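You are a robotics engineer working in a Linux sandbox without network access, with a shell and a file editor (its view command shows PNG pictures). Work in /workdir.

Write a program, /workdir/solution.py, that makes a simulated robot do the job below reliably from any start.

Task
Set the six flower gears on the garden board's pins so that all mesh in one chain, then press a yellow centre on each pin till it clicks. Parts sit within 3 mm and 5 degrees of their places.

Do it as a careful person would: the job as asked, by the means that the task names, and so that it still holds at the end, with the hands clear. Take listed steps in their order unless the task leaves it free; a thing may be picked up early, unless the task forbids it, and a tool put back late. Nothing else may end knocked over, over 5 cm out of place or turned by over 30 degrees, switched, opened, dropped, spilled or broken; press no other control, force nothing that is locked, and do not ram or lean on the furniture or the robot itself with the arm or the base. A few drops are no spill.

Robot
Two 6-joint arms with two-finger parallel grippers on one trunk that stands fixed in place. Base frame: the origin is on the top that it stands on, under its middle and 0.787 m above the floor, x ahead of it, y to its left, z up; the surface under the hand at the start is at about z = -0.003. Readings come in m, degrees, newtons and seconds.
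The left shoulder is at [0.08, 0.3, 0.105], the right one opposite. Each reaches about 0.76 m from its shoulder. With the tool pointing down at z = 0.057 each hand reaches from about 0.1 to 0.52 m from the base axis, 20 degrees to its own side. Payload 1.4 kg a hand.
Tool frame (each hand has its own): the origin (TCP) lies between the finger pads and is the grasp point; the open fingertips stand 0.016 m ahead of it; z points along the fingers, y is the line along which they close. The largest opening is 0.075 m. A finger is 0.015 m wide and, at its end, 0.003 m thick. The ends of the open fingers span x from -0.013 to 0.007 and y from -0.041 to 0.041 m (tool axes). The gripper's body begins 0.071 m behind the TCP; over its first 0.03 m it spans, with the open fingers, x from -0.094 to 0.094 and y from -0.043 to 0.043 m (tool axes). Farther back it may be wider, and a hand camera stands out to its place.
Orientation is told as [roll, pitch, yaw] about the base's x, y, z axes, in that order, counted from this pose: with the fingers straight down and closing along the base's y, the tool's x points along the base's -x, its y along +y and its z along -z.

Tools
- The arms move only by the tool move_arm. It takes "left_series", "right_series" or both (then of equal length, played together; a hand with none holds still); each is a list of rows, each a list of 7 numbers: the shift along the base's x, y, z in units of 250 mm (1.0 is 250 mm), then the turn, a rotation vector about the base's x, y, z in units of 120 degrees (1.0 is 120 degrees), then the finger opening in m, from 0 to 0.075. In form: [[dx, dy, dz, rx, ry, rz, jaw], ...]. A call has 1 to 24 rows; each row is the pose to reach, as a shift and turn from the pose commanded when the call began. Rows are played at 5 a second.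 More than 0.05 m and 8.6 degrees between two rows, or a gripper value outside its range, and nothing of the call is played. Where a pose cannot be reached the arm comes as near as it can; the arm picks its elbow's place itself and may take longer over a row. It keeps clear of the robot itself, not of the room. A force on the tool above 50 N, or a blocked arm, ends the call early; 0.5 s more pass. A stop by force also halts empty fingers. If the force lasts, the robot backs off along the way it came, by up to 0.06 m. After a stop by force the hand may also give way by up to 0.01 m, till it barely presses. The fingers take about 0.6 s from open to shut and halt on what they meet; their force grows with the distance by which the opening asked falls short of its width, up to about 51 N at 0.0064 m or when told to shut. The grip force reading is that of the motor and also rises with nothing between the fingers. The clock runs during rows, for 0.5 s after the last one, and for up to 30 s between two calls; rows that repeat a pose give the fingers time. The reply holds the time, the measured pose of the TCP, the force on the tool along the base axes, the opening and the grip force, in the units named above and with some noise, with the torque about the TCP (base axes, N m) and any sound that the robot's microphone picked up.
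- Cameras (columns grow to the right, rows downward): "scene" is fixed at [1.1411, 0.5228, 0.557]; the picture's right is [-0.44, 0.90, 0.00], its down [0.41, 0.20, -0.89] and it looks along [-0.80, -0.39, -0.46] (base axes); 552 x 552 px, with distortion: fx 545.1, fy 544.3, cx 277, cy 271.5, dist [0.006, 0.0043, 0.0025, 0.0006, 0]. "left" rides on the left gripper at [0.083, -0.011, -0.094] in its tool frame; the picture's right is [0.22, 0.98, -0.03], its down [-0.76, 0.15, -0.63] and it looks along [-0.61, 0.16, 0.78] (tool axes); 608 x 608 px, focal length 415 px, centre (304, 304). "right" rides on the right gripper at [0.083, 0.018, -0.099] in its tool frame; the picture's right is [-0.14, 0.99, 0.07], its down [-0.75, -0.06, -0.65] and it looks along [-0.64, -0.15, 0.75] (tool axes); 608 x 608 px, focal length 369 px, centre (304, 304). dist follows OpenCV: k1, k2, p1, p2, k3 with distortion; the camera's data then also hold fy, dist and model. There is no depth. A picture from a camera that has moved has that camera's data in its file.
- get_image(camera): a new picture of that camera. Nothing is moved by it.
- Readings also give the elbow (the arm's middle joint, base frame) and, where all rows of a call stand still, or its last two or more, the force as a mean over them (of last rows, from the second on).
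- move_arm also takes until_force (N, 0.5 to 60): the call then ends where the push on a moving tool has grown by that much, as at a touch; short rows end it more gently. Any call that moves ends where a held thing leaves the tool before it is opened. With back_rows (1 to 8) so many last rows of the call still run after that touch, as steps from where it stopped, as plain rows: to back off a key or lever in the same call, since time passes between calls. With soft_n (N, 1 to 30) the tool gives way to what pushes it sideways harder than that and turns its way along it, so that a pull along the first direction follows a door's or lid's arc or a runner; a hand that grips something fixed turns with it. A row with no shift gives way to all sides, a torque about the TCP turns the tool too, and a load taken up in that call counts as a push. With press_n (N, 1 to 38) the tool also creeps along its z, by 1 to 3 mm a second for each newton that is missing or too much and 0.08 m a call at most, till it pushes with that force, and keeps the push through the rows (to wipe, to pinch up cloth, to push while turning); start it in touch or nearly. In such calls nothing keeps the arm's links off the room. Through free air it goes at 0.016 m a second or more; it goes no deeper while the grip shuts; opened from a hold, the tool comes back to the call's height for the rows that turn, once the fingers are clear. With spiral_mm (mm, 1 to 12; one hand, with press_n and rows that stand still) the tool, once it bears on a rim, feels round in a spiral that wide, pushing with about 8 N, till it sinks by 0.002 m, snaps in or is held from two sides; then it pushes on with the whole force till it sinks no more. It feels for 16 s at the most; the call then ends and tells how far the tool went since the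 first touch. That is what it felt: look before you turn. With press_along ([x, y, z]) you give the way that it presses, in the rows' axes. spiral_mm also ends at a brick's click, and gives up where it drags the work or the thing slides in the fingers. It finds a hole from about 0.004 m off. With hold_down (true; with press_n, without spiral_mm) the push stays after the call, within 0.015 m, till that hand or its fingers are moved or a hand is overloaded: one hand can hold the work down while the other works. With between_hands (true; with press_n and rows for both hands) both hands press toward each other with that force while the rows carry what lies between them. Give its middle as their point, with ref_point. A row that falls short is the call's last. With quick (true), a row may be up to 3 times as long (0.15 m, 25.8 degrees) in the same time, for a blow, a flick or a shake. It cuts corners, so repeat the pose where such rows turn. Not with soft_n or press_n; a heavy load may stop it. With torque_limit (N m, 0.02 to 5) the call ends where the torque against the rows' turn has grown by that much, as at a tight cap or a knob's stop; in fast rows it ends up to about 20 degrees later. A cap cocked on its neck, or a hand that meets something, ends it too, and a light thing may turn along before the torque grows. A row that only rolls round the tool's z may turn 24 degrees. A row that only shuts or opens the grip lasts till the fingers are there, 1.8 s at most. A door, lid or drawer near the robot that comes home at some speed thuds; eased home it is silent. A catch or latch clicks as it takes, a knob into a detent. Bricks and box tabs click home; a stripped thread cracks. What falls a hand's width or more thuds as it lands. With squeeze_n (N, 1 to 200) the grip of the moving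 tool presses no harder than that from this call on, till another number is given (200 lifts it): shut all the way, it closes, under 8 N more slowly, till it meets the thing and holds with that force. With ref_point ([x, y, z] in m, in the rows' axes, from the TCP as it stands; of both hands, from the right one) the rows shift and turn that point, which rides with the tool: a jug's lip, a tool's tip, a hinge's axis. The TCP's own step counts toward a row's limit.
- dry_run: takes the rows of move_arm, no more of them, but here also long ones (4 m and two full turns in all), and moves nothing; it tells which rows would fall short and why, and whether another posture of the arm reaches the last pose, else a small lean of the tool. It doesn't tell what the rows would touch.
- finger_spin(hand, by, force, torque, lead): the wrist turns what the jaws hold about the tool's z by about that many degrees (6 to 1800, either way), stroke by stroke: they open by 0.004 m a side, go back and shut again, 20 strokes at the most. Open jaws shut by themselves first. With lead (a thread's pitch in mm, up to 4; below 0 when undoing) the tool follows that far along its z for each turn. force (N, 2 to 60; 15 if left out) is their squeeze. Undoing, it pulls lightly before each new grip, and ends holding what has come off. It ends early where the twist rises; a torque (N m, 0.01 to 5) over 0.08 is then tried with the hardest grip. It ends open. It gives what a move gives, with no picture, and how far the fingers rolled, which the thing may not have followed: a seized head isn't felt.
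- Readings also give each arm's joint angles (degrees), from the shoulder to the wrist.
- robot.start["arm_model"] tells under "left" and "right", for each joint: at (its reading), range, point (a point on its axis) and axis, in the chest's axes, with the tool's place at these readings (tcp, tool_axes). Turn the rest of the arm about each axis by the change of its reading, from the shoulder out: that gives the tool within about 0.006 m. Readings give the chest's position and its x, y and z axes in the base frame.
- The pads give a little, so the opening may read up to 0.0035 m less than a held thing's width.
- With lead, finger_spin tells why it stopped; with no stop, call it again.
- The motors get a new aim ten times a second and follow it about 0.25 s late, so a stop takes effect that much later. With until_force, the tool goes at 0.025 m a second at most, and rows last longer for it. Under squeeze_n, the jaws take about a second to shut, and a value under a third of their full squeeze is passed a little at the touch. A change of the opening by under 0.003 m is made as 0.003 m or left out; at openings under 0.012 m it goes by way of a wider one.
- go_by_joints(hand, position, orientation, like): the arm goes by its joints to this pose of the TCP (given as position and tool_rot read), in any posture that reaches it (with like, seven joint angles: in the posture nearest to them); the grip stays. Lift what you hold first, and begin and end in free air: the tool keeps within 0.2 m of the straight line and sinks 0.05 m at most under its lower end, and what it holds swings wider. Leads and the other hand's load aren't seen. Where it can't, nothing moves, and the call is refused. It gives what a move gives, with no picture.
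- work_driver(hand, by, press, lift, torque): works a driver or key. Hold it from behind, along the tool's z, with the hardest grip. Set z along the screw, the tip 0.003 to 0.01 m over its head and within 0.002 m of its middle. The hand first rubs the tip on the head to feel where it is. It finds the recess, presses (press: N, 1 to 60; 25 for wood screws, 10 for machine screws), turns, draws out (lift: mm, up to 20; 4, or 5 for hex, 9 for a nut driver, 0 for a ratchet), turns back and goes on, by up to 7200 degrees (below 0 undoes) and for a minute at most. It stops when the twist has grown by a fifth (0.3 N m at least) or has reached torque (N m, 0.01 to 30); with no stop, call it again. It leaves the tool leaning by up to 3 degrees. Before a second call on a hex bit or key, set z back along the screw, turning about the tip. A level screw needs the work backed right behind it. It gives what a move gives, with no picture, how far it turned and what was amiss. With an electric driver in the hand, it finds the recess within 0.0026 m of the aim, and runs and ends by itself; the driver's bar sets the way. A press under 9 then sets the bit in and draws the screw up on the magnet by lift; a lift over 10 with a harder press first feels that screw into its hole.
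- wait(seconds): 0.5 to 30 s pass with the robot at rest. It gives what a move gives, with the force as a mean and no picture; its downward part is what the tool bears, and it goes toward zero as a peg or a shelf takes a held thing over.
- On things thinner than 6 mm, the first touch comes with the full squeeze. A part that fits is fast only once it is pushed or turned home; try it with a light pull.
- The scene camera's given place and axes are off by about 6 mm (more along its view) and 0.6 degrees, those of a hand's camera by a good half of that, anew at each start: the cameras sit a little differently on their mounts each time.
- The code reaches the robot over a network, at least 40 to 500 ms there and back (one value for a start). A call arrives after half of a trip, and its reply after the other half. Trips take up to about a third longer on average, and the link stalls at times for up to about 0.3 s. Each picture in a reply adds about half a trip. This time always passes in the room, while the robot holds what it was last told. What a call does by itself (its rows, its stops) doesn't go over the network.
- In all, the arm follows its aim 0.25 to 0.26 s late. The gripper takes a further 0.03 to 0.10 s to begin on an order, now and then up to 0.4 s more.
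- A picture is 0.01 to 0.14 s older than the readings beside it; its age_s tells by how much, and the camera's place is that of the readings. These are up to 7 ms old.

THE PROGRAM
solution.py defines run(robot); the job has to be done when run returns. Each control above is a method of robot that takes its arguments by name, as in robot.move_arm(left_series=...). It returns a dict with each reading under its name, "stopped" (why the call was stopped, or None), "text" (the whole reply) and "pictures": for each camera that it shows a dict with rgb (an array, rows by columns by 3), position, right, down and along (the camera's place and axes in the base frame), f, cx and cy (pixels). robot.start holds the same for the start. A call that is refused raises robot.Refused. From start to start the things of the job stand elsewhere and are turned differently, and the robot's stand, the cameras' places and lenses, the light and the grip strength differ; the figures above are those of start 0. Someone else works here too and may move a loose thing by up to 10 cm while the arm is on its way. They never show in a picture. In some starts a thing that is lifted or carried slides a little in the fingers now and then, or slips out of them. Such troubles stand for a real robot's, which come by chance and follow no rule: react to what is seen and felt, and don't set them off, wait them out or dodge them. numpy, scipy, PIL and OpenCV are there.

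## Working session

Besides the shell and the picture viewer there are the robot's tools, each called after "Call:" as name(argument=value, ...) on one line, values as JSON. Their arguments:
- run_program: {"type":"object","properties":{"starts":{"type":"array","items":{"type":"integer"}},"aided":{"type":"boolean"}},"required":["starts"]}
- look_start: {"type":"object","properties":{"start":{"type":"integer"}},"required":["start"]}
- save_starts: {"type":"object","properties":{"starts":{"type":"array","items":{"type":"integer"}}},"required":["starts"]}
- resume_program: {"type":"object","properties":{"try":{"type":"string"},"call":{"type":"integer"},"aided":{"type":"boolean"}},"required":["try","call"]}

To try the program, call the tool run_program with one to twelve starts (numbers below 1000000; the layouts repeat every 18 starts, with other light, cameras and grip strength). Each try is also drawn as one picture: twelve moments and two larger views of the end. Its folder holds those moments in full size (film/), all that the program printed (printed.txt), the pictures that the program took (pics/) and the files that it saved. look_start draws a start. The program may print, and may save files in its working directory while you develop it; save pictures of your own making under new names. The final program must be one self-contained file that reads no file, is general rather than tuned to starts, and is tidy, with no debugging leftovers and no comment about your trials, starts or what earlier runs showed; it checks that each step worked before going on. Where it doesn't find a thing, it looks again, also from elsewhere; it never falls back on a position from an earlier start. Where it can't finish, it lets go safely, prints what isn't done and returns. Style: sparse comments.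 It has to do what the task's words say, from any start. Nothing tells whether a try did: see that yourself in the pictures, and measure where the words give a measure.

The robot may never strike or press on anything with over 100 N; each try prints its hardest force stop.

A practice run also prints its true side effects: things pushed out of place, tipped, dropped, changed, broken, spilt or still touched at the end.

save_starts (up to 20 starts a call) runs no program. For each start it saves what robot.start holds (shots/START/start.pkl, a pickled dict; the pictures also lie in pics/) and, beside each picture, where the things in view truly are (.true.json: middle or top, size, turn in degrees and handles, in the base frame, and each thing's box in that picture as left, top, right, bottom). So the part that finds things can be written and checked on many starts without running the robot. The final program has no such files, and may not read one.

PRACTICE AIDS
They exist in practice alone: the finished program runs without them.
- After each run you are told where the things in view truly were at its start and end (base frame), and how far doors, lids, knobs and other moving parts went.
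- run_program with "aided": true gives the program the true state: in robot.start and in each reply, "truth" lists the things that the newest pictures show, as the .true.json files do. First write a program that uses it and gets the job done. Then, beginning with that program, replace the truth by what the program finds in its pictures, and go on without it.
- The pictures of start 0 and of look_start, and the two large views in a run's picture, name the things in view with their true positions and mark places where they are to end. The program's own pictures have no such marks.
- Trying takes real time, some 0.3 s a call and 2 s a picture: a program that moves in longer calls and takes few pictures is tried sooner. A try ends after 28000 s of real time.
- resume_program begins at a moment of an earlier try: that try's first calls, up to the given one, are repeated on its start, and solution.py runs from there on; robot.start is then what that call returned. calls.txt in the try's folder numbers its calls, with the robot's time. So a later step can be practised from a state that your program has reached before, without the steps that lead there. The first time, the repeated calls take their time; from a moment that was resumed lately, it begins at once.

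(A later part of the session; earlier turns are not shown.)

View /workdir/v/a.png

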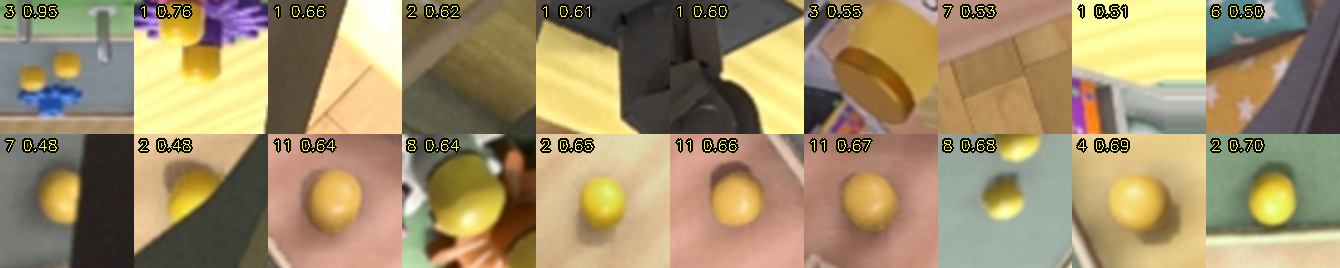

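```bash
cd /workdir && wc -l src/*.py && cat src/kin.py src/view.py
```

```text
   212 src/arm.py
   349 src/board.py
   356 src/job.py
   190 src/kin.py
    38 src/log.py
   249 src/parts.py
    46 src/probe1.py
    51 src/probe2.py
    24 src/probe3.py
    13 src/probe4.py
    16 src/probe5.py
    38 src/probe_base.py
   335 src/room.py
   139 src/view.py
  2056 total
"""Sets six flower gears on the garden board's pins so that they mesh, then clicks a yellow centre onto each pin.

The hand cameras survey the table and map the board, and the arms are calibrated against that map.
Every pick and placement is then steered by the hand's camera and checked with it.
"""
import math
from contextlib import suppress
from copy import copy
from functools import lru_cache
from itertools import permutations, product
from types import SimpleNamespace as Record

import cv2
import numpy as np

UP = np.array([0.0, 0.0, 1.0])
FINGERS_DOWN = np.diag([-1.0, 1.0, -1.0])
RAD = math.pi / 180
MM = 0.001


class Trouble(Exception):
    """A step that did not work."""


# ---------------------------------------------------------------- geometry

def length(v):
    return np.linalg.norm(v, axis=-1)


def unit(v):
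    return np.asarray(v, float) / (length(v)[..., None] + 1e-12)


def wrap(angle, period=360.0):
    return (angle + period / 2) % period - period / 2


def bearing(v):
    return math.atan2(v[1], v[0]) / RAD


def rot(v):
    return cv2.Rodrigues(np.asarray(v, float))[0]


def rotvec(R):
    return cv2.Rodrigues(np.ascontiguousarray(R))[0].ravel()


def spin(degrees):
    return rot(UP * degrees * RAD)


def frame(R=None, p=(0, 0, 0)):
    T = np.eye(4)
    if R is not None:
        T[:3, :3] = R
    T[:3, 3] = p
    return T


def inv(T):
    return frame(T[:3, :3].T, -T[:3, :3].T @ T[:3, 3])


def apply(T, p):
    return np.asarray(p, float) @ T[:3, :3].T + T[:3, 3]


def nudged(T, x):
    return T @ frame(rot(x[3:6]), x[:3])


def raised(T, height):
    return frame(None, UP * height) @ T


def slant(T):
    return math.acos(np.clip(T[2, 2], -1, 1)) / RAD


def circle(count, start=0.0):
    a = start + np.arange(count) * 2 * math.pi / count
    return np.c_[np.cos(a), np.sin(a), np.zeros(count)]


def box(xs, ys, zs):
    return np.array([[x, y, z] for x in xs for y in ys for z in zs], float)


def cylinder(radius, low, high, x=0.0):
    return np.vstack([circle(16) * radius + [x, 0, z] for z in (low, high)])


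def flat3(xy, z=0.0):
    xy = np.asarray(xy, float)[..., :2]
    return np.concatenate([xy, np.full(xy.shape[:-1] + (1,), z)], -1)


def tool_axes(yaw, lean):
    """Fingers down, leaning outward by lean, facing yaw (degrees)."""
    return spin(yaw) @ rot([0, -lean * RAD, 0]) @ FINGERS_DOWN


def fit(residuals, x, rounds=6, eps=1e-5):
    """Gauss-Newton; residuals(x) gives (data under a Cauchy loss, priors)."""
    x = np.array(x, float)
    for _ in range(rounds):
        data, prior = residuals(x)
        r = np.r_[data, prior]
        J = np.array([np.concatenate(residuals(x + d)) - r for d in np.eye(len(x)) * eps]).T / eps
        w = np.r_[1 / (1 + (data / 2) ** 2), np.ones(len(prior))]
        H = J.T @ (J * w[:, None]) + 1e-9 * np.eye(len(x))
        step = np.linalg.solve(H, -J.T @ (w * r))
        x += step
        if step @ H @ step < 0.01:
            break
    return x, np.linalg.inv(H)


class Chain:
    """One arm's kinematics; angles in degrees."""
    JOINTS = [0, 1, 3, 4, 5, 6]
    # Joint offsets (degrees), sag (degrees per N m), the foot's shift and tilt, and the gripper's seat on the wrist.
    ERROR_SPREAD = np.r_[1, 0.5, 0.5, 3.5, 2, 3, 0.04, 0.08, 0.15, 0.5, 16 * MM, 8 * MM, 4 * MM, 0.4 * RAD, 0.9 * RAD,
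                         [0.3 * MM] * 3, [0.3 * RAD] * 3]
    SAG = np.array([0.05, 0.11, 0.23, 0.4])

    def __init__(self, model, chest):
        self.at = np.array(model["at"])[self.JOINTS]
        self.range = np.array(model["range"], float)[self.JOINTS]
        self.point = np.array(model["point"])[self.JOINTS] + chest
        self.axis = unit(np.array(model["axis"])[self.JOINTS])
        self.skew = np.cross(np.eye(3), self.axis[:, None])
        u, _, vt = np.linalg.svd(np.array(model["tool_axes"]).T)
        self.tool = frame(u @ vt, np.array(model["tcp"]) + chest)
        self.foot = flat3(self.point[0])

    def forward(self, q):
        """The tool's pose, and each joint's place and axis."""
        a = ((q - self.at) * RAD)[:, None, None]
        turns = np.eye(3) + np.sin(a) * self.skew + (1 - np.cos(a)) * (self.skew @ self.skew)
        R, t, points, axes = np.eye(3), np.zeros(3), np.empty((6, 3)), np.empty((6, 3))
        for j in range(6):
            points[j], axes[j] = R @ self.point[j] + t, R @ self.axis[j]
            R = R @ turns[j]
            t = points[j] - R @ self.point[j]
        return frame(R, t) @ self.tool, points, axes

    def motions(self, q):
        """The tool's pose, and its shift and turn per radian of each joint."""
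        T, points, axes = self.forward(q)
        arm = T[:3, 3] - points
        return T, np.hstack([axes[:, [1, 2, 0]] * arm[:, [2, 0, 1]] - axes[:, [2, 0, 1]] * arm[:, [1, 2, 0]], axes])

    def solve(self, T, q):
        weight = np.array([1, 1, 1, 0.2, 0.2, 0.2])
        for _ in range(20):
            now, J = self.motions(q)
            e = np.concatenate([T[:3, 3] - now[:3, 3], rotvec(T[:3, :3] @ now[:3, :3].T)]) * weight
            if e @ e < 1e-9:
                return q
            J = J * weight
            step = J @ np.linalg.solve(J.T @ J + 1e-5 * np.eye(6), e) / RAD
            new = np.clip(q + step * min(1.0, 30 / np.abs(step).max()), self.range[:, 0] - 2, self.range[:, 1] + 2)
            if np.abs(new - q).max() < 1e-4:
                break
            q = new
        return None

    def offsets(self, q, error):
        T, p, axes = self.forward(q)
        centres = np.array([(p[1] + p[2]) / 2, (p[2] + p[3]) / 2, p[4], apply(T, [-0.04, 0, -0.09])])
        weights = np.array([12, 9, 7, 8])[:, None]
        levers = [((centres[j - 1:] - p[j]) * weights[j - 1:]).sum(0) for j in (1, 2, 3, 4)]
        torques = np.array([a[1] * m[0] - a[0] * m[1] for a, m in zip(axes[1:5], levers)])
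        return error[:6] + np.r_[0, (error[6:10] + self.SAG) * torques, 0]

    def stand(self, error):
        R = rot([error[13], error[14], 0])
        return frame(R, self.foot - R @ self.foot + error[10:13])

    def true_pose(self, q, error):
        return self.stand(error) @ nudged(self.forward(q + self.offsets(q, error))[0], error[15:])

    def readings_for(self, goal, error, near):
        true = self.solve(inv(self.stand(error)) @ goal @ inv(nudged(frame(), error[15:])), near)
        return None if true is None else true - self.offsets(true - error[:6], error)


# ---------------------------------------------------------------- pictures

def sample(image, uv):
    flat = np.nan_to_num(uv.reshape(-1, 2)).astype(np.float32)
    count = len(flat)
    grid = np.zeros((count // 1024 + 1, 1024, 2), np.float32)
    grid.reshape(-1, 2)[:count] = flat
    out = cv2.remap(image, grid, None, cv2.INTER_LINEAR, borderMode=cv2.BORDER_REPLICATE)
    return out.reshape((-1,) + image.shape[2:])[:count].reshape(uv.shape[:-1] + image.shape[2:])


def peak(response, steps, reach=1.5):
    """Sub-pixel place and height of the maximum along the last axis."""
    top = response.max(-1, keepdims=True)
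    near = np.abs(steps - steps[response.argmax(-1)][..., None]) <= reach
    w = np.maximum(response - 0.6 * top, 0) * near + 1e-9 * near
    return (w * steps).sum(-1) / w.sum(-1), top[..., 0]


def blur(image, sigma):
    return cv2.GaussianBlur(image, (0, 0), sigma)


def grow(mask, radius):
    disc = cv2.getStructuringElement(cv2.MORPH_ELLIPSE, (2 * radius + 1,) * 2)
    return cv2.dilate(mask.astype(np.uint8), disc) > 0


def shrink(mask, radius):
    return ~grow(~mask, radius)


@lru_cache(maxsize=4)
def developed(data, shape):
    """A picture smoothed, and its hue, saturation and value; few are kept, to save memory."""
    smooth = blur(np.frombuffer(data, np.uint8).reshape(shape).astype(np.float32), 0.7)
    return smooth, *cv2.split(cv2.cvtColor(blur(smooth, 0.8), cv2.COLOR_RGB2HSV))


class View:
    smooth, hue, sat, val = (property(lambda self, k=k: developed(*self.raw)[k]) for k in range(4))

    def __init__(self, picture, arm=None):
        self.arm, self.q = arm, arm and arm.q
        rgb = np.asarray(picture["rgb"], np.uint8)
        self.raw, self.size = (rgb.tobytes(), rgb.shape), np.array(rgb.shape[1::-1])
        self.f = np.array([picture["f"], picture.get("fy", picture["f"])])
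        self.centre = np.array([picture["cx"], picture["cy"]]) - 0.5
        u, _, vt = np.linalg.svd(np.array([picture["right"], picture["down"], picture["along"]]).T)
        self.pose = frame(u @ vt, picture["position"])
        self.clear = np.ones(rgb.shape[:2], bool)

    def update(self):
        self.pose = self.arm.pose(self.q) @ self.arm.mount

    def pixels(self, p):
        return self.f * p[..., :2] / np.maximum(p[..., 2:], 1e-3) + self.centre

    def project(self, p):
        return self.pixels(apply(inv(self.pose), p))

    def rays(self, uv):
        return flat3((np.asarray(uv, float) - self.centre) / self.f, 1.0)

    def on_plane(self, uv, z, pose=None):
        pose = self.pose if pose is None else pose
        d = self.rays(uv) @ pose[:3, :3].T
        return pose[:3, 3] + d * (z - pose[2, 3]) / np.minimum(d[..., 2:], -1e-3)

    def lookup(self, mask, uv, margin=2):
        inside = ((uv >= margin) & (uv <= self.size - 1 - margin)).all(-1)
        ij = np.clip(np.round(uv), 0, self.size - 1).astype(int)
        return inside & mask[ij[..., 1], ij[..., 0]]

    def sees(self, uv, margin=2):
        return self.lookup(self.clear, uv, margin)

    def cover(self, hulls):
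        """Mask of convex bodies, each given by its corners in the camera's frame."""
        mask = np.zeros(self.clear.shape, np.uint8)
        for hull in hulls:
            hull = hull[hull[:, 2] > 0.01]
            if len(hull) > 2:
                cv2.fillConvexPoly(mask, cv2.convexHull(np.round(self.pixels(hull)).astype(np.int32)), 1)
        return mask > 0

    def hide(self, hulls):
        self.clear = self.clear & ~grow(self.cover(hulls), 3)

    def normals(self, p, tangent):
        uv = self.pixels(p)
        t = self.pixels(p + 1e-4 * tangent) - uv
        t /= np.linalg.norm(t, axis=-1, keepdims=True) + 1e-12
        return uv, np.stack([t[..., 1], -t[..., 0]], -1)


# ---------------------------------------------------------------- the gripper in its own camera

FINGER_OUTLINE = np.array([[-33.4, 0.75, -15], [-7, 0, 16.5], [5.25, 0, 15.5], [5.25, 2.5, 16.1], [5.1, 6.3, -4]]) * MM
FINGER_SECTIONS = [(16.5, -7, 5.5, 3), (-16, -35, 6, 9), (-50, -60, 9, 27), (-75, -68, 10, 26)]


def gripper_hulls(width):
    sections = [box((back, front), (0, thick), (z,)) * MM + [0, width / 2, 0]
                for z, back, front, thick in FINGER_SECTIONS]
    fingers = [np.vstack(pair) * [1, side, 1] for pair in zip(sections, sections[1:]) for side in (1, -1)]
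    return fingers + [box((-0.07, 0.012), (-0.055, 0.055), (-0.068, -0.12))]


def find_mount(view, mount, width):
    """The camera's true place on the gripper, from the outline of the fingers."""
    shares = [np.linspace(0.1, 0.9, n)[:, None] for n in (14, 6, 4, 12)]
    pieces = list(zip(FINGER_OUTLINE, FINGER_OUTLINE[1:], shares))
    outline = np.vstack([a + t * (b - a) for a, b, t in pieces]) + [0, width / 2, 0]
    tangent = np.vstack([unit(b - a) + 0 * t for a, b, t in pieces])
    outline, tangent = np.array([outline, outline * [1, -1, 1]]), np.array([tangent, tangent * [-1, 1, -1]])
    grey = view.smooth.mean(2)
    level = np.log(grey + 20)
    shifts = np.mgrid[-26:27, -26:27].reshape(2, -1).T[:, None]
    steps = np.arange(-4, 4.1, 0.25)
    x = np.zeros(6)
    for coarse in (True, False, False):
        to_camera = inv(nudged(mount, x))
        uv, n = view.normals(apply(to_camera, outline), tangent @ to_camera[:3, :3].T)
        for k in range(2 if coarse else 0):
            contrast = sample(level, uv[k] + shifts + 2 * n[k]) - sample(level, uv[k] + shifts - 2 * n[k])
            uv[k] += shifts[np.minimum(contrast, 0.5).sum(1).argmax()]
        line = uv[..., None, :] + steps[:, None] * n[..., None, :]
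        offset, _ = peak(sample(grey, line + 0.7 * n[..., None, :]) - sample(grey, line - 0.7 * n[..., None, :]), steps)
        edge = uv + offset[..., None] * n

        def residuals(y):
            miss = ((view.pixels(apply(inv(nudged(mount, y)), outline)) - edge) * n).sum(-1)
            return miss.ravel() / 0.5, y / [0.003, 0.003, 0.005, 0.006, 0.006, 0.006]

        x, _ = fit(residuals, x)
    return nudged(mount, x), np.abs(residuals(x)[0]).mean()
```

```bash
cd /workdir && cat src/parts.py
```

```text
# ---------------------------------------------------------------- gears and centres

MODULE = 5 * MM
DISC, HUB_TOP, HUB_RADIUS, BORE_RADIUS = 7.4 * MM, 20.2 * MM, 10.95 * MM, 4.35 * MM
CRANK_ARM, CRANK_RADIUS, CRANK_TOP = 28 * MM, 5.7 * MM, 34 * MM
TOOTH = np.array([[-6.25, 3.0], [0.0, 3.2], [4.0, 1.1]]) * MM
STRIPE = np.array([12.2, -1.3, 1.35]) * MM
CAP_RADIUS, CAP_WALL, CAP_TOP, CAP_BORE = 10.5 * MM, 10 * MM, 17 * MM, 5.5 * MM
GEARS = {"white": (8, None), "blue": (10, 213), "pink": (11, 326), "orange": (12, 22), "purple": (14, 270),
         "red": (16, 355)}
CRANKED = "red"
STRIPE_EDGE, TOP_EDGE, OUTLINE, HUB_EDGE, BORE_EDGE = range(5)


def hue_match(view, hue, width):
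    return np.exp(-(((view.hue - hue + 180) % 360 - 180) / width) ** 4)


class Guess:
    """A part's likely pose, taken into the camera's frame; it may be off by reach along axes and by tilt (rad) about them."""

    def __init__(self, view, pose, reach, tilt, axes=np.eye(3)):
        self.pose, self.axes = inv(view.pose) @ pose, view.pose[:3, :3].T @ axes
        self.reach, self.tilt = np.array(reach), tilt
        self.pixels_per_mm = view.f[0] * MM / length(self.pose[:3, 3])

    def shifts(self, step, most=1.0):
        spans = np.minimum(self.reach[:2], most)
        return box(*[np.linspace(-s, s, 2 * math.ceil(s / step) + 1) for s in spans], (0,)) @ self.axes.T

    def misfit(self, pose):
        tilt = self.pose[:3, :2] @ (pose[:3, 2] @ self.pose[:3, 1::-1] * [-1, 1])
        return np.r_[(pose - self.pose)[:3, 3] @ self.axes / self.reach, tilt @ self.axes / self.tilt]


class Gear:
    def __init__(self, colour, scale):
        self.name, self.scale = colour + " gear", scale
        self.teeth, self.hue = GEARS[colour]
        self.crank = colour == CRANKED
        self.step = 2 * math.pi / self.teeth
        pitch = self.teeth * MODULE / 2
        self.radius, self.height = (pitch + TOOTH[2, 0]) * scale[0], HUB_TOP * scale[2]
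        self.grip_width, self.grip_floor, self.seat_height = 2 * HUB_RADIUS * scale[0], DISC * scale[2], 1.5 * MM
        flank = TOOTH + [pitch, 0]
        self.outline = self.around(np.vstack([flank * [1, -1], flank[::-1]]))
        self.posts = [cylinder(HUB_RADIUS, DISC, HUB_TOP) * scale]
        if self.crank:
            self.posts.append(cylinder(CRANK_RADIUS, DISC, CRANK_TOP, CRANK_ARM) * scale)

        middle, length = (pitch + STRIPE[1] + STRIPE[0]) / 2, (pitch + STRIPE[1] - STRIPE[0]) / 2
        a = np.array([0, 30, 60, 90, 120, 150, 180, 210, 240, 270, 300, 330]) * RAD
        stripe = self.around(np.c_[middle + length * np.cos(a), STRIPE[2] * np.sin(a)], DISC)
        stripe_way = self.around(np.c_[-length * np.sin(a), STRIPE[2] * np.cos(a)])
        side = np.roll(self.outline, -1, 0) - self.outline
        tip = np.arange(len(side)) % 6 == 2
        rim = np.vstack([(self.outline + t * side)[m] for t, m in ((0.3, ~tip), (0.7, ~tip), (0.5, tip))])
        rim_way = np.vstack([side[~tip], side[~tip], side[tip]])
        ring, ring_way = circle(24), circle(24, math.pi / 2)
        groups = [(stripe, stripe_way, STRIPE_EDGE), (rim + UP * DISC * scale, rim_way, TOP_EDGE),
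                  (rim, rim_way, OUTLINE), ((ring * HUB_RADIUS + UP * HUB_TOP) * scale, ring_way, HUB_EDGE),
                  ((ring * BORE_RADIUS + UP * (HUB_TOP - MM)) * scale, ring_way, BORE_EDGE)]
        self.edge = np.vstack([g[0] for g in groups])
        self.way = np.vstack([g[1] / np.linalg.norm(g[1], axis=1, keepdims=True) for g in groups])
        self.group = np.concatenate([[g[2]] * len(g[0]) for g in groups])

        between = np.array([math.cos(self.step / 2), math.sin(self.step / 2)])
        self.probes = [self.around([[middle + k * length, 0] for k in (-0.5, 0.1, 0.65)], DISC),
                       self.around([[pitch + 2 * MM, 0]], DISC),
                       self.around([between * (pitch + MM), [pitch + 8 * MM, 0]], DISC),
                       (circle(5) * 2 * MM + UP * (HUB_TOP - MM)) * scale]

    def around(self, xy, z=0.0):
        return np.vstack([flat3(xy, z) @ rot(UP * k * self.step).T for k in range(self.teeth)]) * self.scale

    def hulls(self):
        return [cylinder(self.radius * 1.02, 0, self.grip_floor)] + self.posts

    def colour(self, view):
        if self.hue is None:
            low = view.smooth.min(2)
            return np.clip(np.log((low + 10) / blur(low + 10, 25)) * 3, 0, 1) * np.clip(2.5 - 7 * view.sat, 0, 1)
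        floor = {22: 0.4, 355: 0.35}.get(self.hue, 0.15)
        return hue_match(view, self.hue, 17 if floor > 0.2 else 26) * np.clip((view.sat - floor) / 0.25, 0, 1)

    def stripes(self, view):
        """An image in which the petals' stripes are bright."""
        r, g, b = cv2.split(np.log(view.smooth + 25))
        return 4 * ((r + g) / 2 - b) if self.hue is None else {213: r, 22: b}.get(self.hue, g)

    def search(self, view, guess, tilts):
        """Likely poses near the guess, by a template's score."""
        size = guess.pixels_per_mm
        stripes, colour, shade = self.stripes(view), blur(self.colour(view), 0.8 * size), np.log(view.val + 10)
        ridge = np.clip((blur(stripes, 0.9 * size) - blur(stripes, 2.5 * size)) / 0.12, -1, 1)
        hole = np.clip((blur(shade, 5 * size) - blur(shade, 1.5 * size)) / 0.2, -1, 1)
        maps = [m * view.clear for m in (ridge, 0.5 * colour - 0.25, 0.25 - 0.5 * colour, 0.2 * hole)]

        def best(centre, spins, shifts):
            R = np.array([centre[:3, :3] @ rot(UP * s) for s in spins])
            score = 0
            for image, points in zip(maps, self.probes):
                p = (points @ R.transpose(0, 2, 1) + centre[:3, 3]).astype(np.float32)
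                score = score + sample(image, view.pixels(p[:, None] + shifts[:, None].astype(np.float32))).mean(2)
            i, j = np.unravel_index(score.argmax(), score.shape)
            return score[i, j], frame(R[i], centre[:3, 3] + shifts[j])

        spins = (np.arange(8) - 4) / 8 * self.step
        found = [best(guess.pose, spins, guess.shifts(1.6 * MM))]
        for tilt in tilts:
            tilted = found[0][1] @ frame(rot(tilt), UP * self.radius * length(tilt))
            found.append(best(tilted, spins, guess.shifts(1.5 * MM, 6 * MM)))
        found.sort(key=lambda f: -f[0])
        return [best(p, spins[1:] / 4, guess.shifts(0.7 * MM, 1.4 * MM))[1] for _, p in found[:3]]

    def turn_to_crank(self, view, pose):
        wood = hue_match(view, 28, 16) * (view.sat > 0.2) * view.clear
        post = np.array([[CRANK_ARM, 0, z] for z in np.linspace(DISC + 2 * MM, CRANK_TOP, 9)]) * self.scale
        weight = np.linspace(2, 0.3, 9)
        options = [pose @ frame(rot(UP * k * self.step)) for k in range(self.teeth)]
        return max(options, key=lambda p: sample(wood, view.pixels(apply(p, post))) @ weight)

    def refine(self, view, start, guess):
        stripes, colour, size, x = self.stripes(view), self.colour(view), guess.pixels_per_mm, np.zeros(11)
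        for reach, noise in ((max(3, 2 * size), 1.0), (max(2.5, 1.2 * size), 0.6), (2, 0.4), (2, 0.4)):
            pose = nudged(start, x)
            uv, n = view.normals(apply(pose, self.edge), -self.way @ pose[:3, :3].T)
            body = np.zeros(view.clear.shape, np.uint8)
            for z in np.linspace(0, self.grip_floor, 9):
                cv2.fillPoly(body, [np.round(view.pixels(apply(pose, self.outline + UP * z))).astype(np.int32)], 1)
            posts = [grow(view.cover([apply(pose, p)]), 2) for p in self.posts]
            use = view.sees(uv) & ((self.group >= HUB_EDGE) | ~view.lookup(posts[0], uv))
            use &= (self.group != OUTLINE) | ~view.lookup(body > 0, uv + 2 * n)
            if self.crank:
                use &= ~view.lookup(posts[1], uv)
            if use.mean() < 0.25 or use[self.group == STRIPE_EDGE].mean() < 0.1:
                return None
            uv, n, group, points = uv[use], n[use], self.group[use], self.edge[use]
            steps = np.arange(-reach, reach + 0.1, 0.25)
            line, half = uv[:, None] + steps[:, None] * n[:, None], 0.8 * n[:, None]
            inner, outer = sample(view.smooth, line - half), sample(view.smooth, line + half)
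            response = np.linalg.norm(inner - outer, axis=2) / (inner.mean((1, 2)) + 20)[:, None]
            for kind, image in ((STRIPE_EDGE, stripes), (BORE_EDGE, -view.val), (OUTLINE, colour if self.hue else None)):
                if image is not None:
                    rows = group == kind
                    fall = sample(image, (line - half)[rows]) - sample(image, (line + half)[rows])
                    response[rows] = fall if kind == STRIPE_EDGE and not self.hue else response[rows] * (fall > 0)
            offset, height = peak(response, steps)
            good = (height > 0.06) & (np.abs(offset) < reach - 0.4)
            edge = uv + offset[:, None] * n
            sigma = noise * np.array([1, 1.5, 2, 1.5, 1.5])[group]

            def residuals(y):
                moved = nudged(start, y)
                miss = ((view.pixels(apply(moved, points)) - edge) * n).sum(1) + y[6:][group]
                return (miss / sigma)[good], np.r_[guess.misfit(moved), y[6:] / 0.3]

            x, _ = fit(residuals, x, 3)
        close = np.zeros(len(good), bool)
        close[good] = np.abs(residuals(x)[0] * sigma[good]) < 0.45 + 0.12 * size
        quality = (close[group == STRIPE_EDGE].mean() + close[group != STRIPE_EDGE].mean()) / 2
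        return Record(pose=view.pose @ nudged(start, x), quality=quality, seen=use.mean(),
                      debug=(np.nonzero(use)[0][good], edge[good], n[good], x[6:]))

    def locate(self, view, guess, loose=False):
        """The match of the gear near the guess, or None; a loose one may be tilted and turned any way."""
        slope = 5.5 * MM / self.radius
        tilts = np.vstack([circle(8) * slope, circle(4) * slope / 2])
        best = None
        for options in ([], tilts)[:1 + loose]:
            for pose in self.search(view, guess, options):
                if self.crank and loose:
                    pose = self.turn_to_crank(view, pose)
                found = self.refine(view, pose, guess)
                if found and (best is None or found.quality > best.quality):
                    best = found
            if best and best.quality > 0.7:
                break
        return best


class Cap:
    name, crank = "yellow centre", False

    def __init__(self, scale):
        self.scale = scale
        self.radius, self.height = CAP_RADIUS * scale[0], CAP_TOP * scale[2]
        self.grip_width, self.grip_floor, self.seat_height = 2 * self.radius, 0.0, 22.5 * MM * scale[2]
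        dome = [(CAP_RADIUS * math.cos(a), CAP_WALL + (CAP_TOP - CAP_WALL) * math.sin(a))
                for a in np.linspace(0, 1.5, 10)]
        self.skin = np.vstack([circle(48) * r + UP * z for r, z in [(CAP_RADIUS, 0.0)] + dome]) * scale

    def hulls(self):
        return [self.skin[::3]]

    def colour(self, view):
        return hue_match(view, 50, 20) * view.sat

    def edges(self, view, pose):
        """Points on the outline and then, where the underside shows, on the bore's rim; their pixels and normals."""
        uv = view.pixels(apply(pose, self.skin))
        hull = cv2.convexHull(uv.astype(np.float32), returnPoints=False)[:, 0]
        hull = np.r_[hull, hull[0]]
        way = np.r_[0, np.cumsum(length(np.diff(uv[hull], axis=0)))]
        loops = [np.array([np.interp(np.arange(48) * way[-1] / 48, way, c) for c in self.skin[hull].T]).T]
        if unit(pose[:3, 3]) @ pose[:3, 2] > 0.25:
            loops.append(circle(16) * CAP_BORE * self.scale)
        points, tangent = np.vstack(loops), np.vstack([np.roll(p, -1, 0) - np.roll(p, 1, 0) for p in loops])
        return points, *view.normals(apply(pose, points), unit(tangent) @ pose[:3, :3].T)

    def search(self, view, guess, colour):
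        _, uv, n = (v[:48] for v in self.edges(view, guess.pose))
        shifts, middle = guess.shifts(MM), apply(guess.pose, UP * self.height / 2)
        uv = view.pixels(middle + shifts)[:, None] + (uv - view.pixels(middle)) * (middle[2] / (middle + shifts)[:, 2, None, None])
        gap = (0.6 + 0.6 * guess.pixels_per_mm) * n
        across, along = (length(sample(view.smooth, uv - g) - sample(view.smooth, uv + g)) for g in (gap, gap[:, ::-1] * [1, -1]))
        contrast = np.clip(5 * (sample(colour, uv - gap) - sample(colour, uv + gap)), -1, 1)
        score = (contrast + (across - along) / (across + along + 8)) * view.sees(uv)
        return frame(None, shifts[score.sum(1).argmax()]) @ guess.pose

    def locate(self, view, guess, loose=False):
        colour, size, x = self.colour(view), guess.pixels_per_mm, np.zeros(6)
        start = self.search(view, guess, colour)
        for span in (2 + size, 2 + size / 2, 2):
            points, uv, n = self.edges(view, nudged(start, x))
            steps = np.arange(-span, span + 0.1, 0.25)
            line, half = uv[:, None] + steps[:, None] * n[:, None], 0.8 * n[:, None]
            fall = sample(colour, line - 4 * half) - sample(colour, line + 4 * half)
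            across, along = (length(sample(view.smooth, line - h) - sample(view.smooth, line + h))
                             for h in (half, half[..., ::-1] * [1, -1]))
            offset, height = peak(np.maximum(across - along, 0) * np.clip(0.6 + 3 * fall, 0, 1), steps)
            use = view.sees(uv)
            good = use & (height > 2) & (np.abs(offset) < span - 0.4)
            if good.sum() < 10:
                return None
            edge = uv + offset[:, None] * n

            def residuals(y):
                miss = ((view.pixels(apply(nudged(start, y), points)) - edge) * n).sum(1)
                return miss[good] / 0.7, np.r_[guess.misfit(nudged(start, y)), y[5] / 1e-3]

            x, _ = fit(residuals, x, 3)
        close = np.zeros(len(good))
        close[good] = np.exp(-(residuals(x)[0] * 0.7 / (0.7 + 0.12 * size)) ** 2)
        filled = np.clip(sample(colour, 0.5 * (uv + uv.mean(0)))[use].mean() / 0.4, 0, 1)
        return Record(pose=view.pose @ nudged(start, x), quality=filled * close[use].mean(), seen=use.mean(),
                      debug=(points[good], edge[good], n[good], close))
```

```bash
cd /workdir && cat src/job.py
```

```text
# ---------------------------------------------------------------- the job

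PAD, FINGERTIPS = np.array([-1.5, 0, 11]) * MM, np.array([[-7, 0, 16.5], [5.3, 0, 16.1]]) * MM
JAW_PLAY, TIP_GAP, OVER_PINS = 16 * MM, 2 * MM, 14 * MM
PRESS_FORCES = (10, 18, 26, 34, 42)
ATTEMPTS = 8


def hold_on(part, yaw, lean):
    """The tool's pose on a part, in the part's frame."""
    axes = tool_axes(yaw, lean)
    return frame(axes, flat3(-axes @ PAD, part.grip_floor + TIP_GAP - (FINGERTIPS @ axes[2]).min()))


def before(arm, pose, distance):
    """Where the tool waits to go to pose: back along the fingers or, near the arm's foot, over it."""
    back = pose @ frame(None, -UP * distance)
    return raised(pose, distance) if arm.posture(back) is None else back


def persist(step, attempts, tidy=lambda: None):
    for _ in range(attempts):
        try:
            step()
            return True
        except Trouble as trouble:
            print(f"Setback: {trouble}.")
            dbg('TROUBLE', trouble)
        with suppress(Trouble):
            tidy()
    return False


class Job:
    def __init__(self, robot):
        self.arms = [Arm(robot, "left"), Arm(robot, "right")]
        self.room = Room(self.arms)
        self.gears, self.caps = {}, {}
        self.load = None

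    # planning

    def target(self, item, pin):
        """The poses on the board in which item may sit at that pin, and what the hand must keep clear of there."""
        part, board, step, phase = item.part, self.room.board, 15.0, 0.0
        if isinstance(part, Gear) and pin > 0:
            neighbour, line, step = self.gears[pin - 1], bearing(board.pins[pin] - board.pins[pin - 1]), part.step / RAD
            phase = line + 180 + step * (0.5 - (bearing(neighbour.seat[:, 0]) - line) * RAD / neighbour.part.step)
        gear = self.gears.get(pin)
        solids = self.room.solids([item, gear]) + (part_solids(gear.part, board.pose @ gear.seat)[::2] if gear else [])
        seats = [frame(spin(phase + a), board.pins[pin] + UP * part.seat_height) for a in np.arange(0, 359, step)]
        return Record(seats=seats, solids=solids)

    def spare_room(self, arm, goal, lift, part, solids):
        """The arm's clearance at goal; minus one where it can't reach that pose and lift from it."""
        q = arm.posture(frame(None, UP * lift + 7 * MM * unit(goal[:3, 3] - arm.chain.foot)) @ goal, margin=2)
        q = None if q is None else arm.posture(goal, q, 2)
        return -1 if q is None else clearance(arm.balls(q, gripper_balls(part.grip_width + JAW_PLAY, arm.mount)), solids)

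    def best_seat(self, arm, part, hold, target):
        board, options = self.room.board, []
        for seat in target.seats:
            goal = board.pose @ seat @ hold
            options.append((abs(wrap(bearing(goal[:, 1]) - 90 - bearing(goal[:3, 3] - arm.chain.foot))), goal, seat))
        best = math.inf, None
        for aside, goal, seat in sorted(options, key=lambda o: o[0]):
            if aside < 100 and 0.2 * aside < best[0]:
                spare = self.spare_room(arm, goal, board.pin_height - seat[2, 3] + OVER_PINS, part, target.solids)
                cost = 0.2 * aside + 3 * max(8 - spare / MM, 0)
                if spare > 1.5 * MM and cost < best[0]:
                    best = cost, seat
        return best

    def plan(self, item, target):
        """The arm and the hold that best serve both to pick item up and to set it on target, or None."""
        part, best, lowest = item.part, None, math.inf
        solids = self.room.solids([item]) + part_solids(part, item.pose)[2:]
        options = product(self.arms, range(0, 50, 5), range(-90, 91, 15))
        for arm, lean, aside in sorted(options, key=lambda o: o[1] + 0.15 * abs(o[2])):
            way = item.pose[:3, 3] - arm.chain.foot
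            yaw = bearing(way) + aside
            cost = lean + 0.15 * abs(aside) + 20 * length(way)
            cost += sum(max(70 - abs(wrap(yaw - blocked, 180)), 0) for blocked in item.blocked_yaws)
            if cost < lowest:
                hold = hold_on(part, yaw - bearing(item.pose[:, 0]), lean)
                spare = self.spare_room(arm, item.pose @ hold, self.lift(item.pose), part, solids)
                cost += 3 * max(8 - spare / MM, 0)
                if spare > 0 and cost < lowest:
                    cost += self.best_seat(arm, part, hold, target)[0]
                    if cost < lowest and arm.posture(before(arm, item.pose @ hold, 50 * MM)) is not None:
                        best, lowest = Record(arm=arm, hold=hold, yaw=yaw), cost
                        dbg.plan = (arm.side, lean, aside, round(spare / MM), round(cost))
        dbg('plan', part.name, best and dbg.plan)
        return best

    def lift(self, pose):
        """How far a part at pose has to go straight up."""
        board = self.room.board
        over_pins = board.pose[2, 3] + board.pin_height + OVER_PINS - pose[2, 3]
        return over_pins if board.beyond(pose[:3, 3]) < 0 else 25 * MM

    def choices(self, part, pin):
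        """The loose items of that kind, led by the one that leaves the handiest ones for the later pins."""
        loose = [item for item in self.room.items if item.part is part and item.seat is None]
        lost = [item for item in loose if item.pose is None]
        if len(lost) == len(loose):
            self.room.seek(lost[0])
        pins = apply(self.room.board.pose, self.room.board.pins[pin:])

        def strain(order):
            return sum(min(length(item.pose[:3, 3] - arm.chain.foot) ** 4 + length(place - arm.chain.foot) ** 4
                           for arm in self.arms) for item, place in zip(order, pins))

        return min(permutations(item for item in loose if item.pose is not None), key=strain)

    # looking

    def see_item(self, arm, item, reaches):
        view = arm.look()
        view.hide([apply(inv(view.pose) @ pose, hull) for other, pose in self.room.placed([item])
                   if other.part is item.part for hull in other.part.hulls()])
        for reach in reaches:
            loose = reach > 0.01
            spread = [reach, reach, reach / 3] + [0.15 if loose else 0.03] * 2
            match = item.part.locate(view, inv(view.pose) @ item.pose, spread, reach, loose)
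            dbg('see', view.number, match and (round(match.quality, 2), ((view.pose @ match.pose - item.pose)[:3, 3] / MM).round(1).tolist(), round(((view.pose @ match.pose)[2, 3] - self.room.table) / MM, 1), round(slant(view.pose @ match.pose), 1)))
            if match and match.quality > 0.5 and match.seen > 0.4:
                pose = view.pose @ match.pose
                item.pose = pose if slant(pose) > 3 else frame(spin(bearing(pose[:, 0])), pose[:3, 3])
                dbg.note(view, part=item.part.name, in_camera=match.pose)
                return
        item.lose(item.pose[:3, 3])
        raise Trouble(f"the {item.part.name} isn't where it was")

    def see_grip(self, arm, view):
        part, guess = arm.held, inv(arm.mount) @ arm.grip
        view = self.room.screened(view, view.pose @ guess)
        depth = 2 * MM if isinstance(part, Gear) else 0.3 * MM
        for doubt in (1, 3):
            match = part.locate(view, guess, np.array([2 * MM, 2 * MM, depth, 0.02, 0.02]) * doubt ** 2, 5 * MM * doubt, doubt > 1)
            dbg('grip', view.number, match and (round(match.quality, 2), ((arm.mount @ match.pose - arm.grip)[:3, 3] / MM).round(1).tolist(), round((arm.mount @ match.pose)[1, 3] / MM, 2), round(slant(inv(arm.grip) @ arm.mount @ match.pose), 1)), arm.width / MM)
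            if match and match.quality > 0.5 - 0.05 * doubt:
                dbg.note(view, part=arm.held.name, in_camera=match.pose)
                arm.grip = arm.mount @ match.pose
                return
        raise Trouble(f"the {part.name} isn't seen in the hand")

    def see_on_pin(self, view, item):
        """The pose of a seated item in the camera's frame, or None."""
        pose = self.room.board.pose @ item.seat
        spread = [6 * MM, 6 * MM, 3 * MM, 0.03, 0.03]
        match = item.part.locate(self.room.screened(view, pose), inv(view.pose) @ pose, spread, 9 * MM)
        return match.pose if match and match.quality > 0.45 else None

    def see_board(self, arm, view):
        """The board's pose as this view has it."""
        board, view = self.room.board, copy(view)
        guess = inv(board.pose) @ view.pose
        view.hide(arm.held_hulls())
        nearest = sorted(self.gears.values(), key=lambda gear: length((board.pose @ gear.seat - arm.pose())[:2, 3]))[:2]
        gears = [(gear, pose) for gear in nearest for pose in [self.see_on_pin(view, gear)] if pose is not None]
        view.hide([apply(inv(guess) @ i.seat, h) for i in self.room.items if i.seat is not None for h in i.part.hulls()])
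        sight = board.locate(view, guess, hints=[(gear.seat[:3, 3], pose[:3, 3]) for gear, pose in gears])
        seen, support = view.pose @ inv(sight.camera), len(sight.seen)
        dbg('board', len(sight.seen), len(sight.uv), (board_doubt(sight)[:3] / MM).round(2).tolist(), ((guess - sight.camera)[:3, 3] / MM).round(1).tolist(), round(slant(seen), 1), [(((inv(g.seat) @ sight.camera @ p)[:3, 3] / MM).round(1).tolist(), round(bearing((inv(g.seat) @ sight.camera @ p)[:, 0]), 1)) for g, p in gears])
        for gear, pose in gears:
            off = inv(gear.seat) @ sight.camera @ pose
            if length(off[:3, 3]) < 3 * MM:
                gear.seat, support = gear.seat @ frame(spin(bearing(off[:, 0]))), support + 3
        as_expected = length((guess - sight.camera)[:3, 3]) < 9 * MM and slant(seen) < 2
        board.lost = support < max(2 if as_expected else 5, 0.5 * len(sight.uv))
        if board.lost:
            raise Trouble("the board isn't where it was")
        dbg.note(view, camera=sight.camera)
        board.place(sight)
        return seen

    def see_way(self, arm, seat):
        """The tool's pose that puts the held part in seat, and the part's present pose as from that seat."""
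        view = arm.look()
        self.see_grip(arm, view)
        dbg.note(view, seat=seat)
        place = self.see_board(arm, view) @ seat
        off = inv(place) @ arm.pose() @ arm.grip
        dbg('OFF', (off[:3, 3] / MM).round(1).tolist(), round(bearing(off[:, 0]), 1), round(slant(off), 1), arm.load[:3].tolist())
        return place @ inv(arm.grip), off

    def see_seated(self, arm, item):
        view = arm.look()
        place, pose = self.see_board(arm, view) @ item.seat, self.see_on_pin(view, item)
        off = None if pose is None else inv(place) @ view.pose @ pose
        dbg.note(view, seat=item.seat, part=item.part.name, in_camera=pose, released=True)
        dbg('SEATED', view.number, off is not None and ((off[:3, 3] / MM).round(1).tolist(), round(bearing(off[:, 0]), 1), round(slant(off), 1)))
        if off is None or length(off[:2, 3]) > 4 * MM or off[2, 3] > 3 * MM or slant(off) > 4:
            item.lose(place[:3, 3])
            raise Trouble(f"the {item.part.name} doesn't sit on its pin")
        item.seat = item.seat @ frame(spin(bearing(off[:, 0])))

    # handling

    def pick(self, item, plan):
        arm, part, planned = plan.arm, item.part, item.pose
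        arm.jaw = part.grip_width + JAW_PLAY
        self.room.go(arm, arm.reach(before(arm, item.pose @ plan.hold, 50 * MM)))
        self.see_item(arm, item, (16 * MM, 45 * MM))
        if length((item.pose - planned)[:2, 3]) > 12 * MM or length(rotvec((inv(planned) @ item.pose)[:3, :3])) > 15 * RAD:
            raise Trouble(f"the {part.name} lies differently now")
        arm.settle(before(arm, item.pose @ plan.hold, 22 * MM))
        self.see_item(arm, item, (5 * MM,))
        goal = item.pose @ plan.hold
        arm.glide(goal)
        for _ in range(2):
            if (arm.pose() - goal)[2, 3] > 1.5 * MM:
                dbg('down', ((arm.pose() - goal)[:3, 3] / MM).round(1).tolist())
                arm.play([arm.aim + arm.reach(goal) - arm.q])
        if (arm.pose() - goal)[2, 3] > 3 * MM and len(item.blocked_yaws) < 2:
            item.blocked_yaws.append(plan.yaw)
            raise Trouble(f"something beside the {part.name} is in the fingers' way")
        arm.set_jaw(0)
        dbg('width', arm.width / MM, part.grip_width / MM, ((arm.pose() - goal)[:3, 3] / MM).round(1).tolist())
        if not arm.grips(part):
            raise Trouble(f"the {part.name} wasn't gripped")
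        self.load = Record(arm=arm, item=item, home=item.pose)
        arm.held, arm.grip, item.pose = part, inv(arm.pose()) @ item.pose, None
        arm.glide(raised(goal, self.lift(self.load.home)))
        self.see_grip(arm, arm.look())

    def lower(self, arm, seat):
        """Carries the held part over its pin, lines it up and lowers it into seat."""
        board, part = self.room.board, arm.held
        rise = board.pin_height - seat[2, 3]
        self.room.go(arm, arm.reach(raised(board.pose @ seat @ inv(arm.grip), rise + OVER_PINS)))
        goal, off = self.see_way(arm, seat)
        for _ in range(3):
            arm.settle(raised(goal, rise + 5 * MM))
            goal, off = self.see_way(arm, seat)
            if length(off[:2, 3]) < 1.5 * MM:
                break
        arm.clicked = False
        entered = raised(goal, rise - 13 * MM)
        arm.glide(entered, 4 * MM)
        goal, off = self.see_way(arm, seat)
        if off[2, 3] > rise - 4 * MM:
            arm.play([arm.reach(frame(None, way * r * MM) @ entered) + arm.trim for r in (3, 5, 7, 0) for way in circle(6)])
            goal, off = self.see_way(arm, seat)
            if off[2, 3] > rise - 4 * MM:
                raise Trouble(f"the {part.name} missed its pin")
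        for twist in (0, 0.25, 0.5) if isinstance(part, Gear) else ():
            for turn in dict.fromkeys((twist, -twist, 0)):
                arm.glide(raised(goal @ arm.grip @ frame(rot(UP * turn * part.step)) @ inv(arm.grip), -(5 + 8 * twist) * MM), 4 * MM)
            goal, off = self.see_way(arm, seat)
            if off[2, 3] < 2.5 * MM:
                break
        if off[2, 3] > 5 * MM:
            raise Trouble(f"the {part.name} doesn't go down its pin")
        return frame(goal[:3, :3], flat3(arm.pose()[:3, 3], goal[2, 3]))

    def click(self, arm, place):
        for force in PRESS_FORCES:
            if not arm.clicked:
                arm.press(place, force)
                dbg('press', force, arm.reply.get('heard'), arm.load[:3].tolist())
        arm.press(place, 1)
        if not arm.clicked:
            raise Trouble("the yellow centre didn't click")

    def release(self, arm):
        arm.set_jaw(arm.held.grip_width + JAW_PLAY)
        arm.held = self.load = None

    def withdraw(self, arm):
        """Lifts the hand, and what it holds, straight up and clear of the pins."""
        lowest = arm.pose() @ (arm.grip if arm.held else frame(None, FINGERTIPS[0]))
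        if lowest[2, 3] < 0.09 and self.lift(lowest) > 0:
            arm.glide(raised(arm.pose(), self.lift(lowest)))

    def set_down(self, pose):
        arm, item = self.load.arm, self.load.item
        goal = pose @ inv(arm.grip)
        self.room.go(arm, arm.reach(raised(goal, self.lift(pose))))
        arm.glide(raised(goal, -3 * MM), 4 * MM)
        self.release(arm)
        item.pose = pose
        self.withdraw(arm)

    def recover(self):
        for arm in self.arms:
            if arm.held:
                arm.aim = arm.q
                arm.set_jaw(0)
                if not arm.grips(arm.held):
                    print(f"The {arm.held.name} has slipped out of the fingers.")
                    self.load.item.lose(flat3(arm.pose()[:3, 3], self.room.table))
                    self.release(arm)
            elif arm.jaw == 0:
                arm.set_jaw(max(arm.width, 0.02) + JAW_PLAY)
            self.withdraw(arm)

    def mount(self, part, pin):
        room, done = self.room, self.gears if isinstance(part, Gear) else self.caps
        if room.board.lost:
            room.seek_board()
        if not self.load:
            plans = ((item, self.plan(item, self.target(item, pin))) for item in self.choices(part, pin))
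            item, plan = next((option for option in plans if option[1]), (None, None))
            if not plan:
                raise Trouble(f"no hand can bring the {part.name} to its pin")
            self.pick(item, plan)
        arm, item = self.load.arm, self.load.item
        seat = self.best_seat(arm, part, inv(arm.grip), self.target(item, pin))[1]
        if seat is None:
            self.set_down(self.load.home)
            raise Trouble(f"the {part.name} needs another grip")
        place = self.lower(arm, seat)
        if isinstance(part, Cap):
            self.click(arm, place)
        else:
            arm.press(place, 1)
        self.release(arm)
        item.seat = seat
        self.withdraw(arm)
        try:
            self.see_seated(arm, item)
        except Trouble:
            if item.seat is None:
                raise
        done[pin] = item

    def work(self):
        room = self.room
        if not persist(room.survey, 3):
            return
        if all(persist(lambda: self.mount(gear, pin), ATTEMPTS, self.recover) for pin, gear in enumerate(room.gears)):
            for pin in 2 * list(self.gears):
                if pin not in self.caps:
                    persist(lambda: self.mount(room.cap, pin), ATTEMPTS // 2, self.recover)

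    def finish(self):
        if self.load and not persist(lambda: self.set_down(self.load.home), 1):
            self.release(self.load.arm)
        for arm in self.arms:
            persist(lambda: self.room.park(arm), 2, self.recover)
        for name, done in (("gears", self.gears), ("centres", self.caps)):
            if len(done) < len(GEARS):
                print(f"Not done: {len(GEARS) - len(done)} of the {name} are not on their pins.")


def run(robot):
    job = Job(robot)
    dbg.job = job
    try:
        job.work()
    finally:
        job.finish()
```

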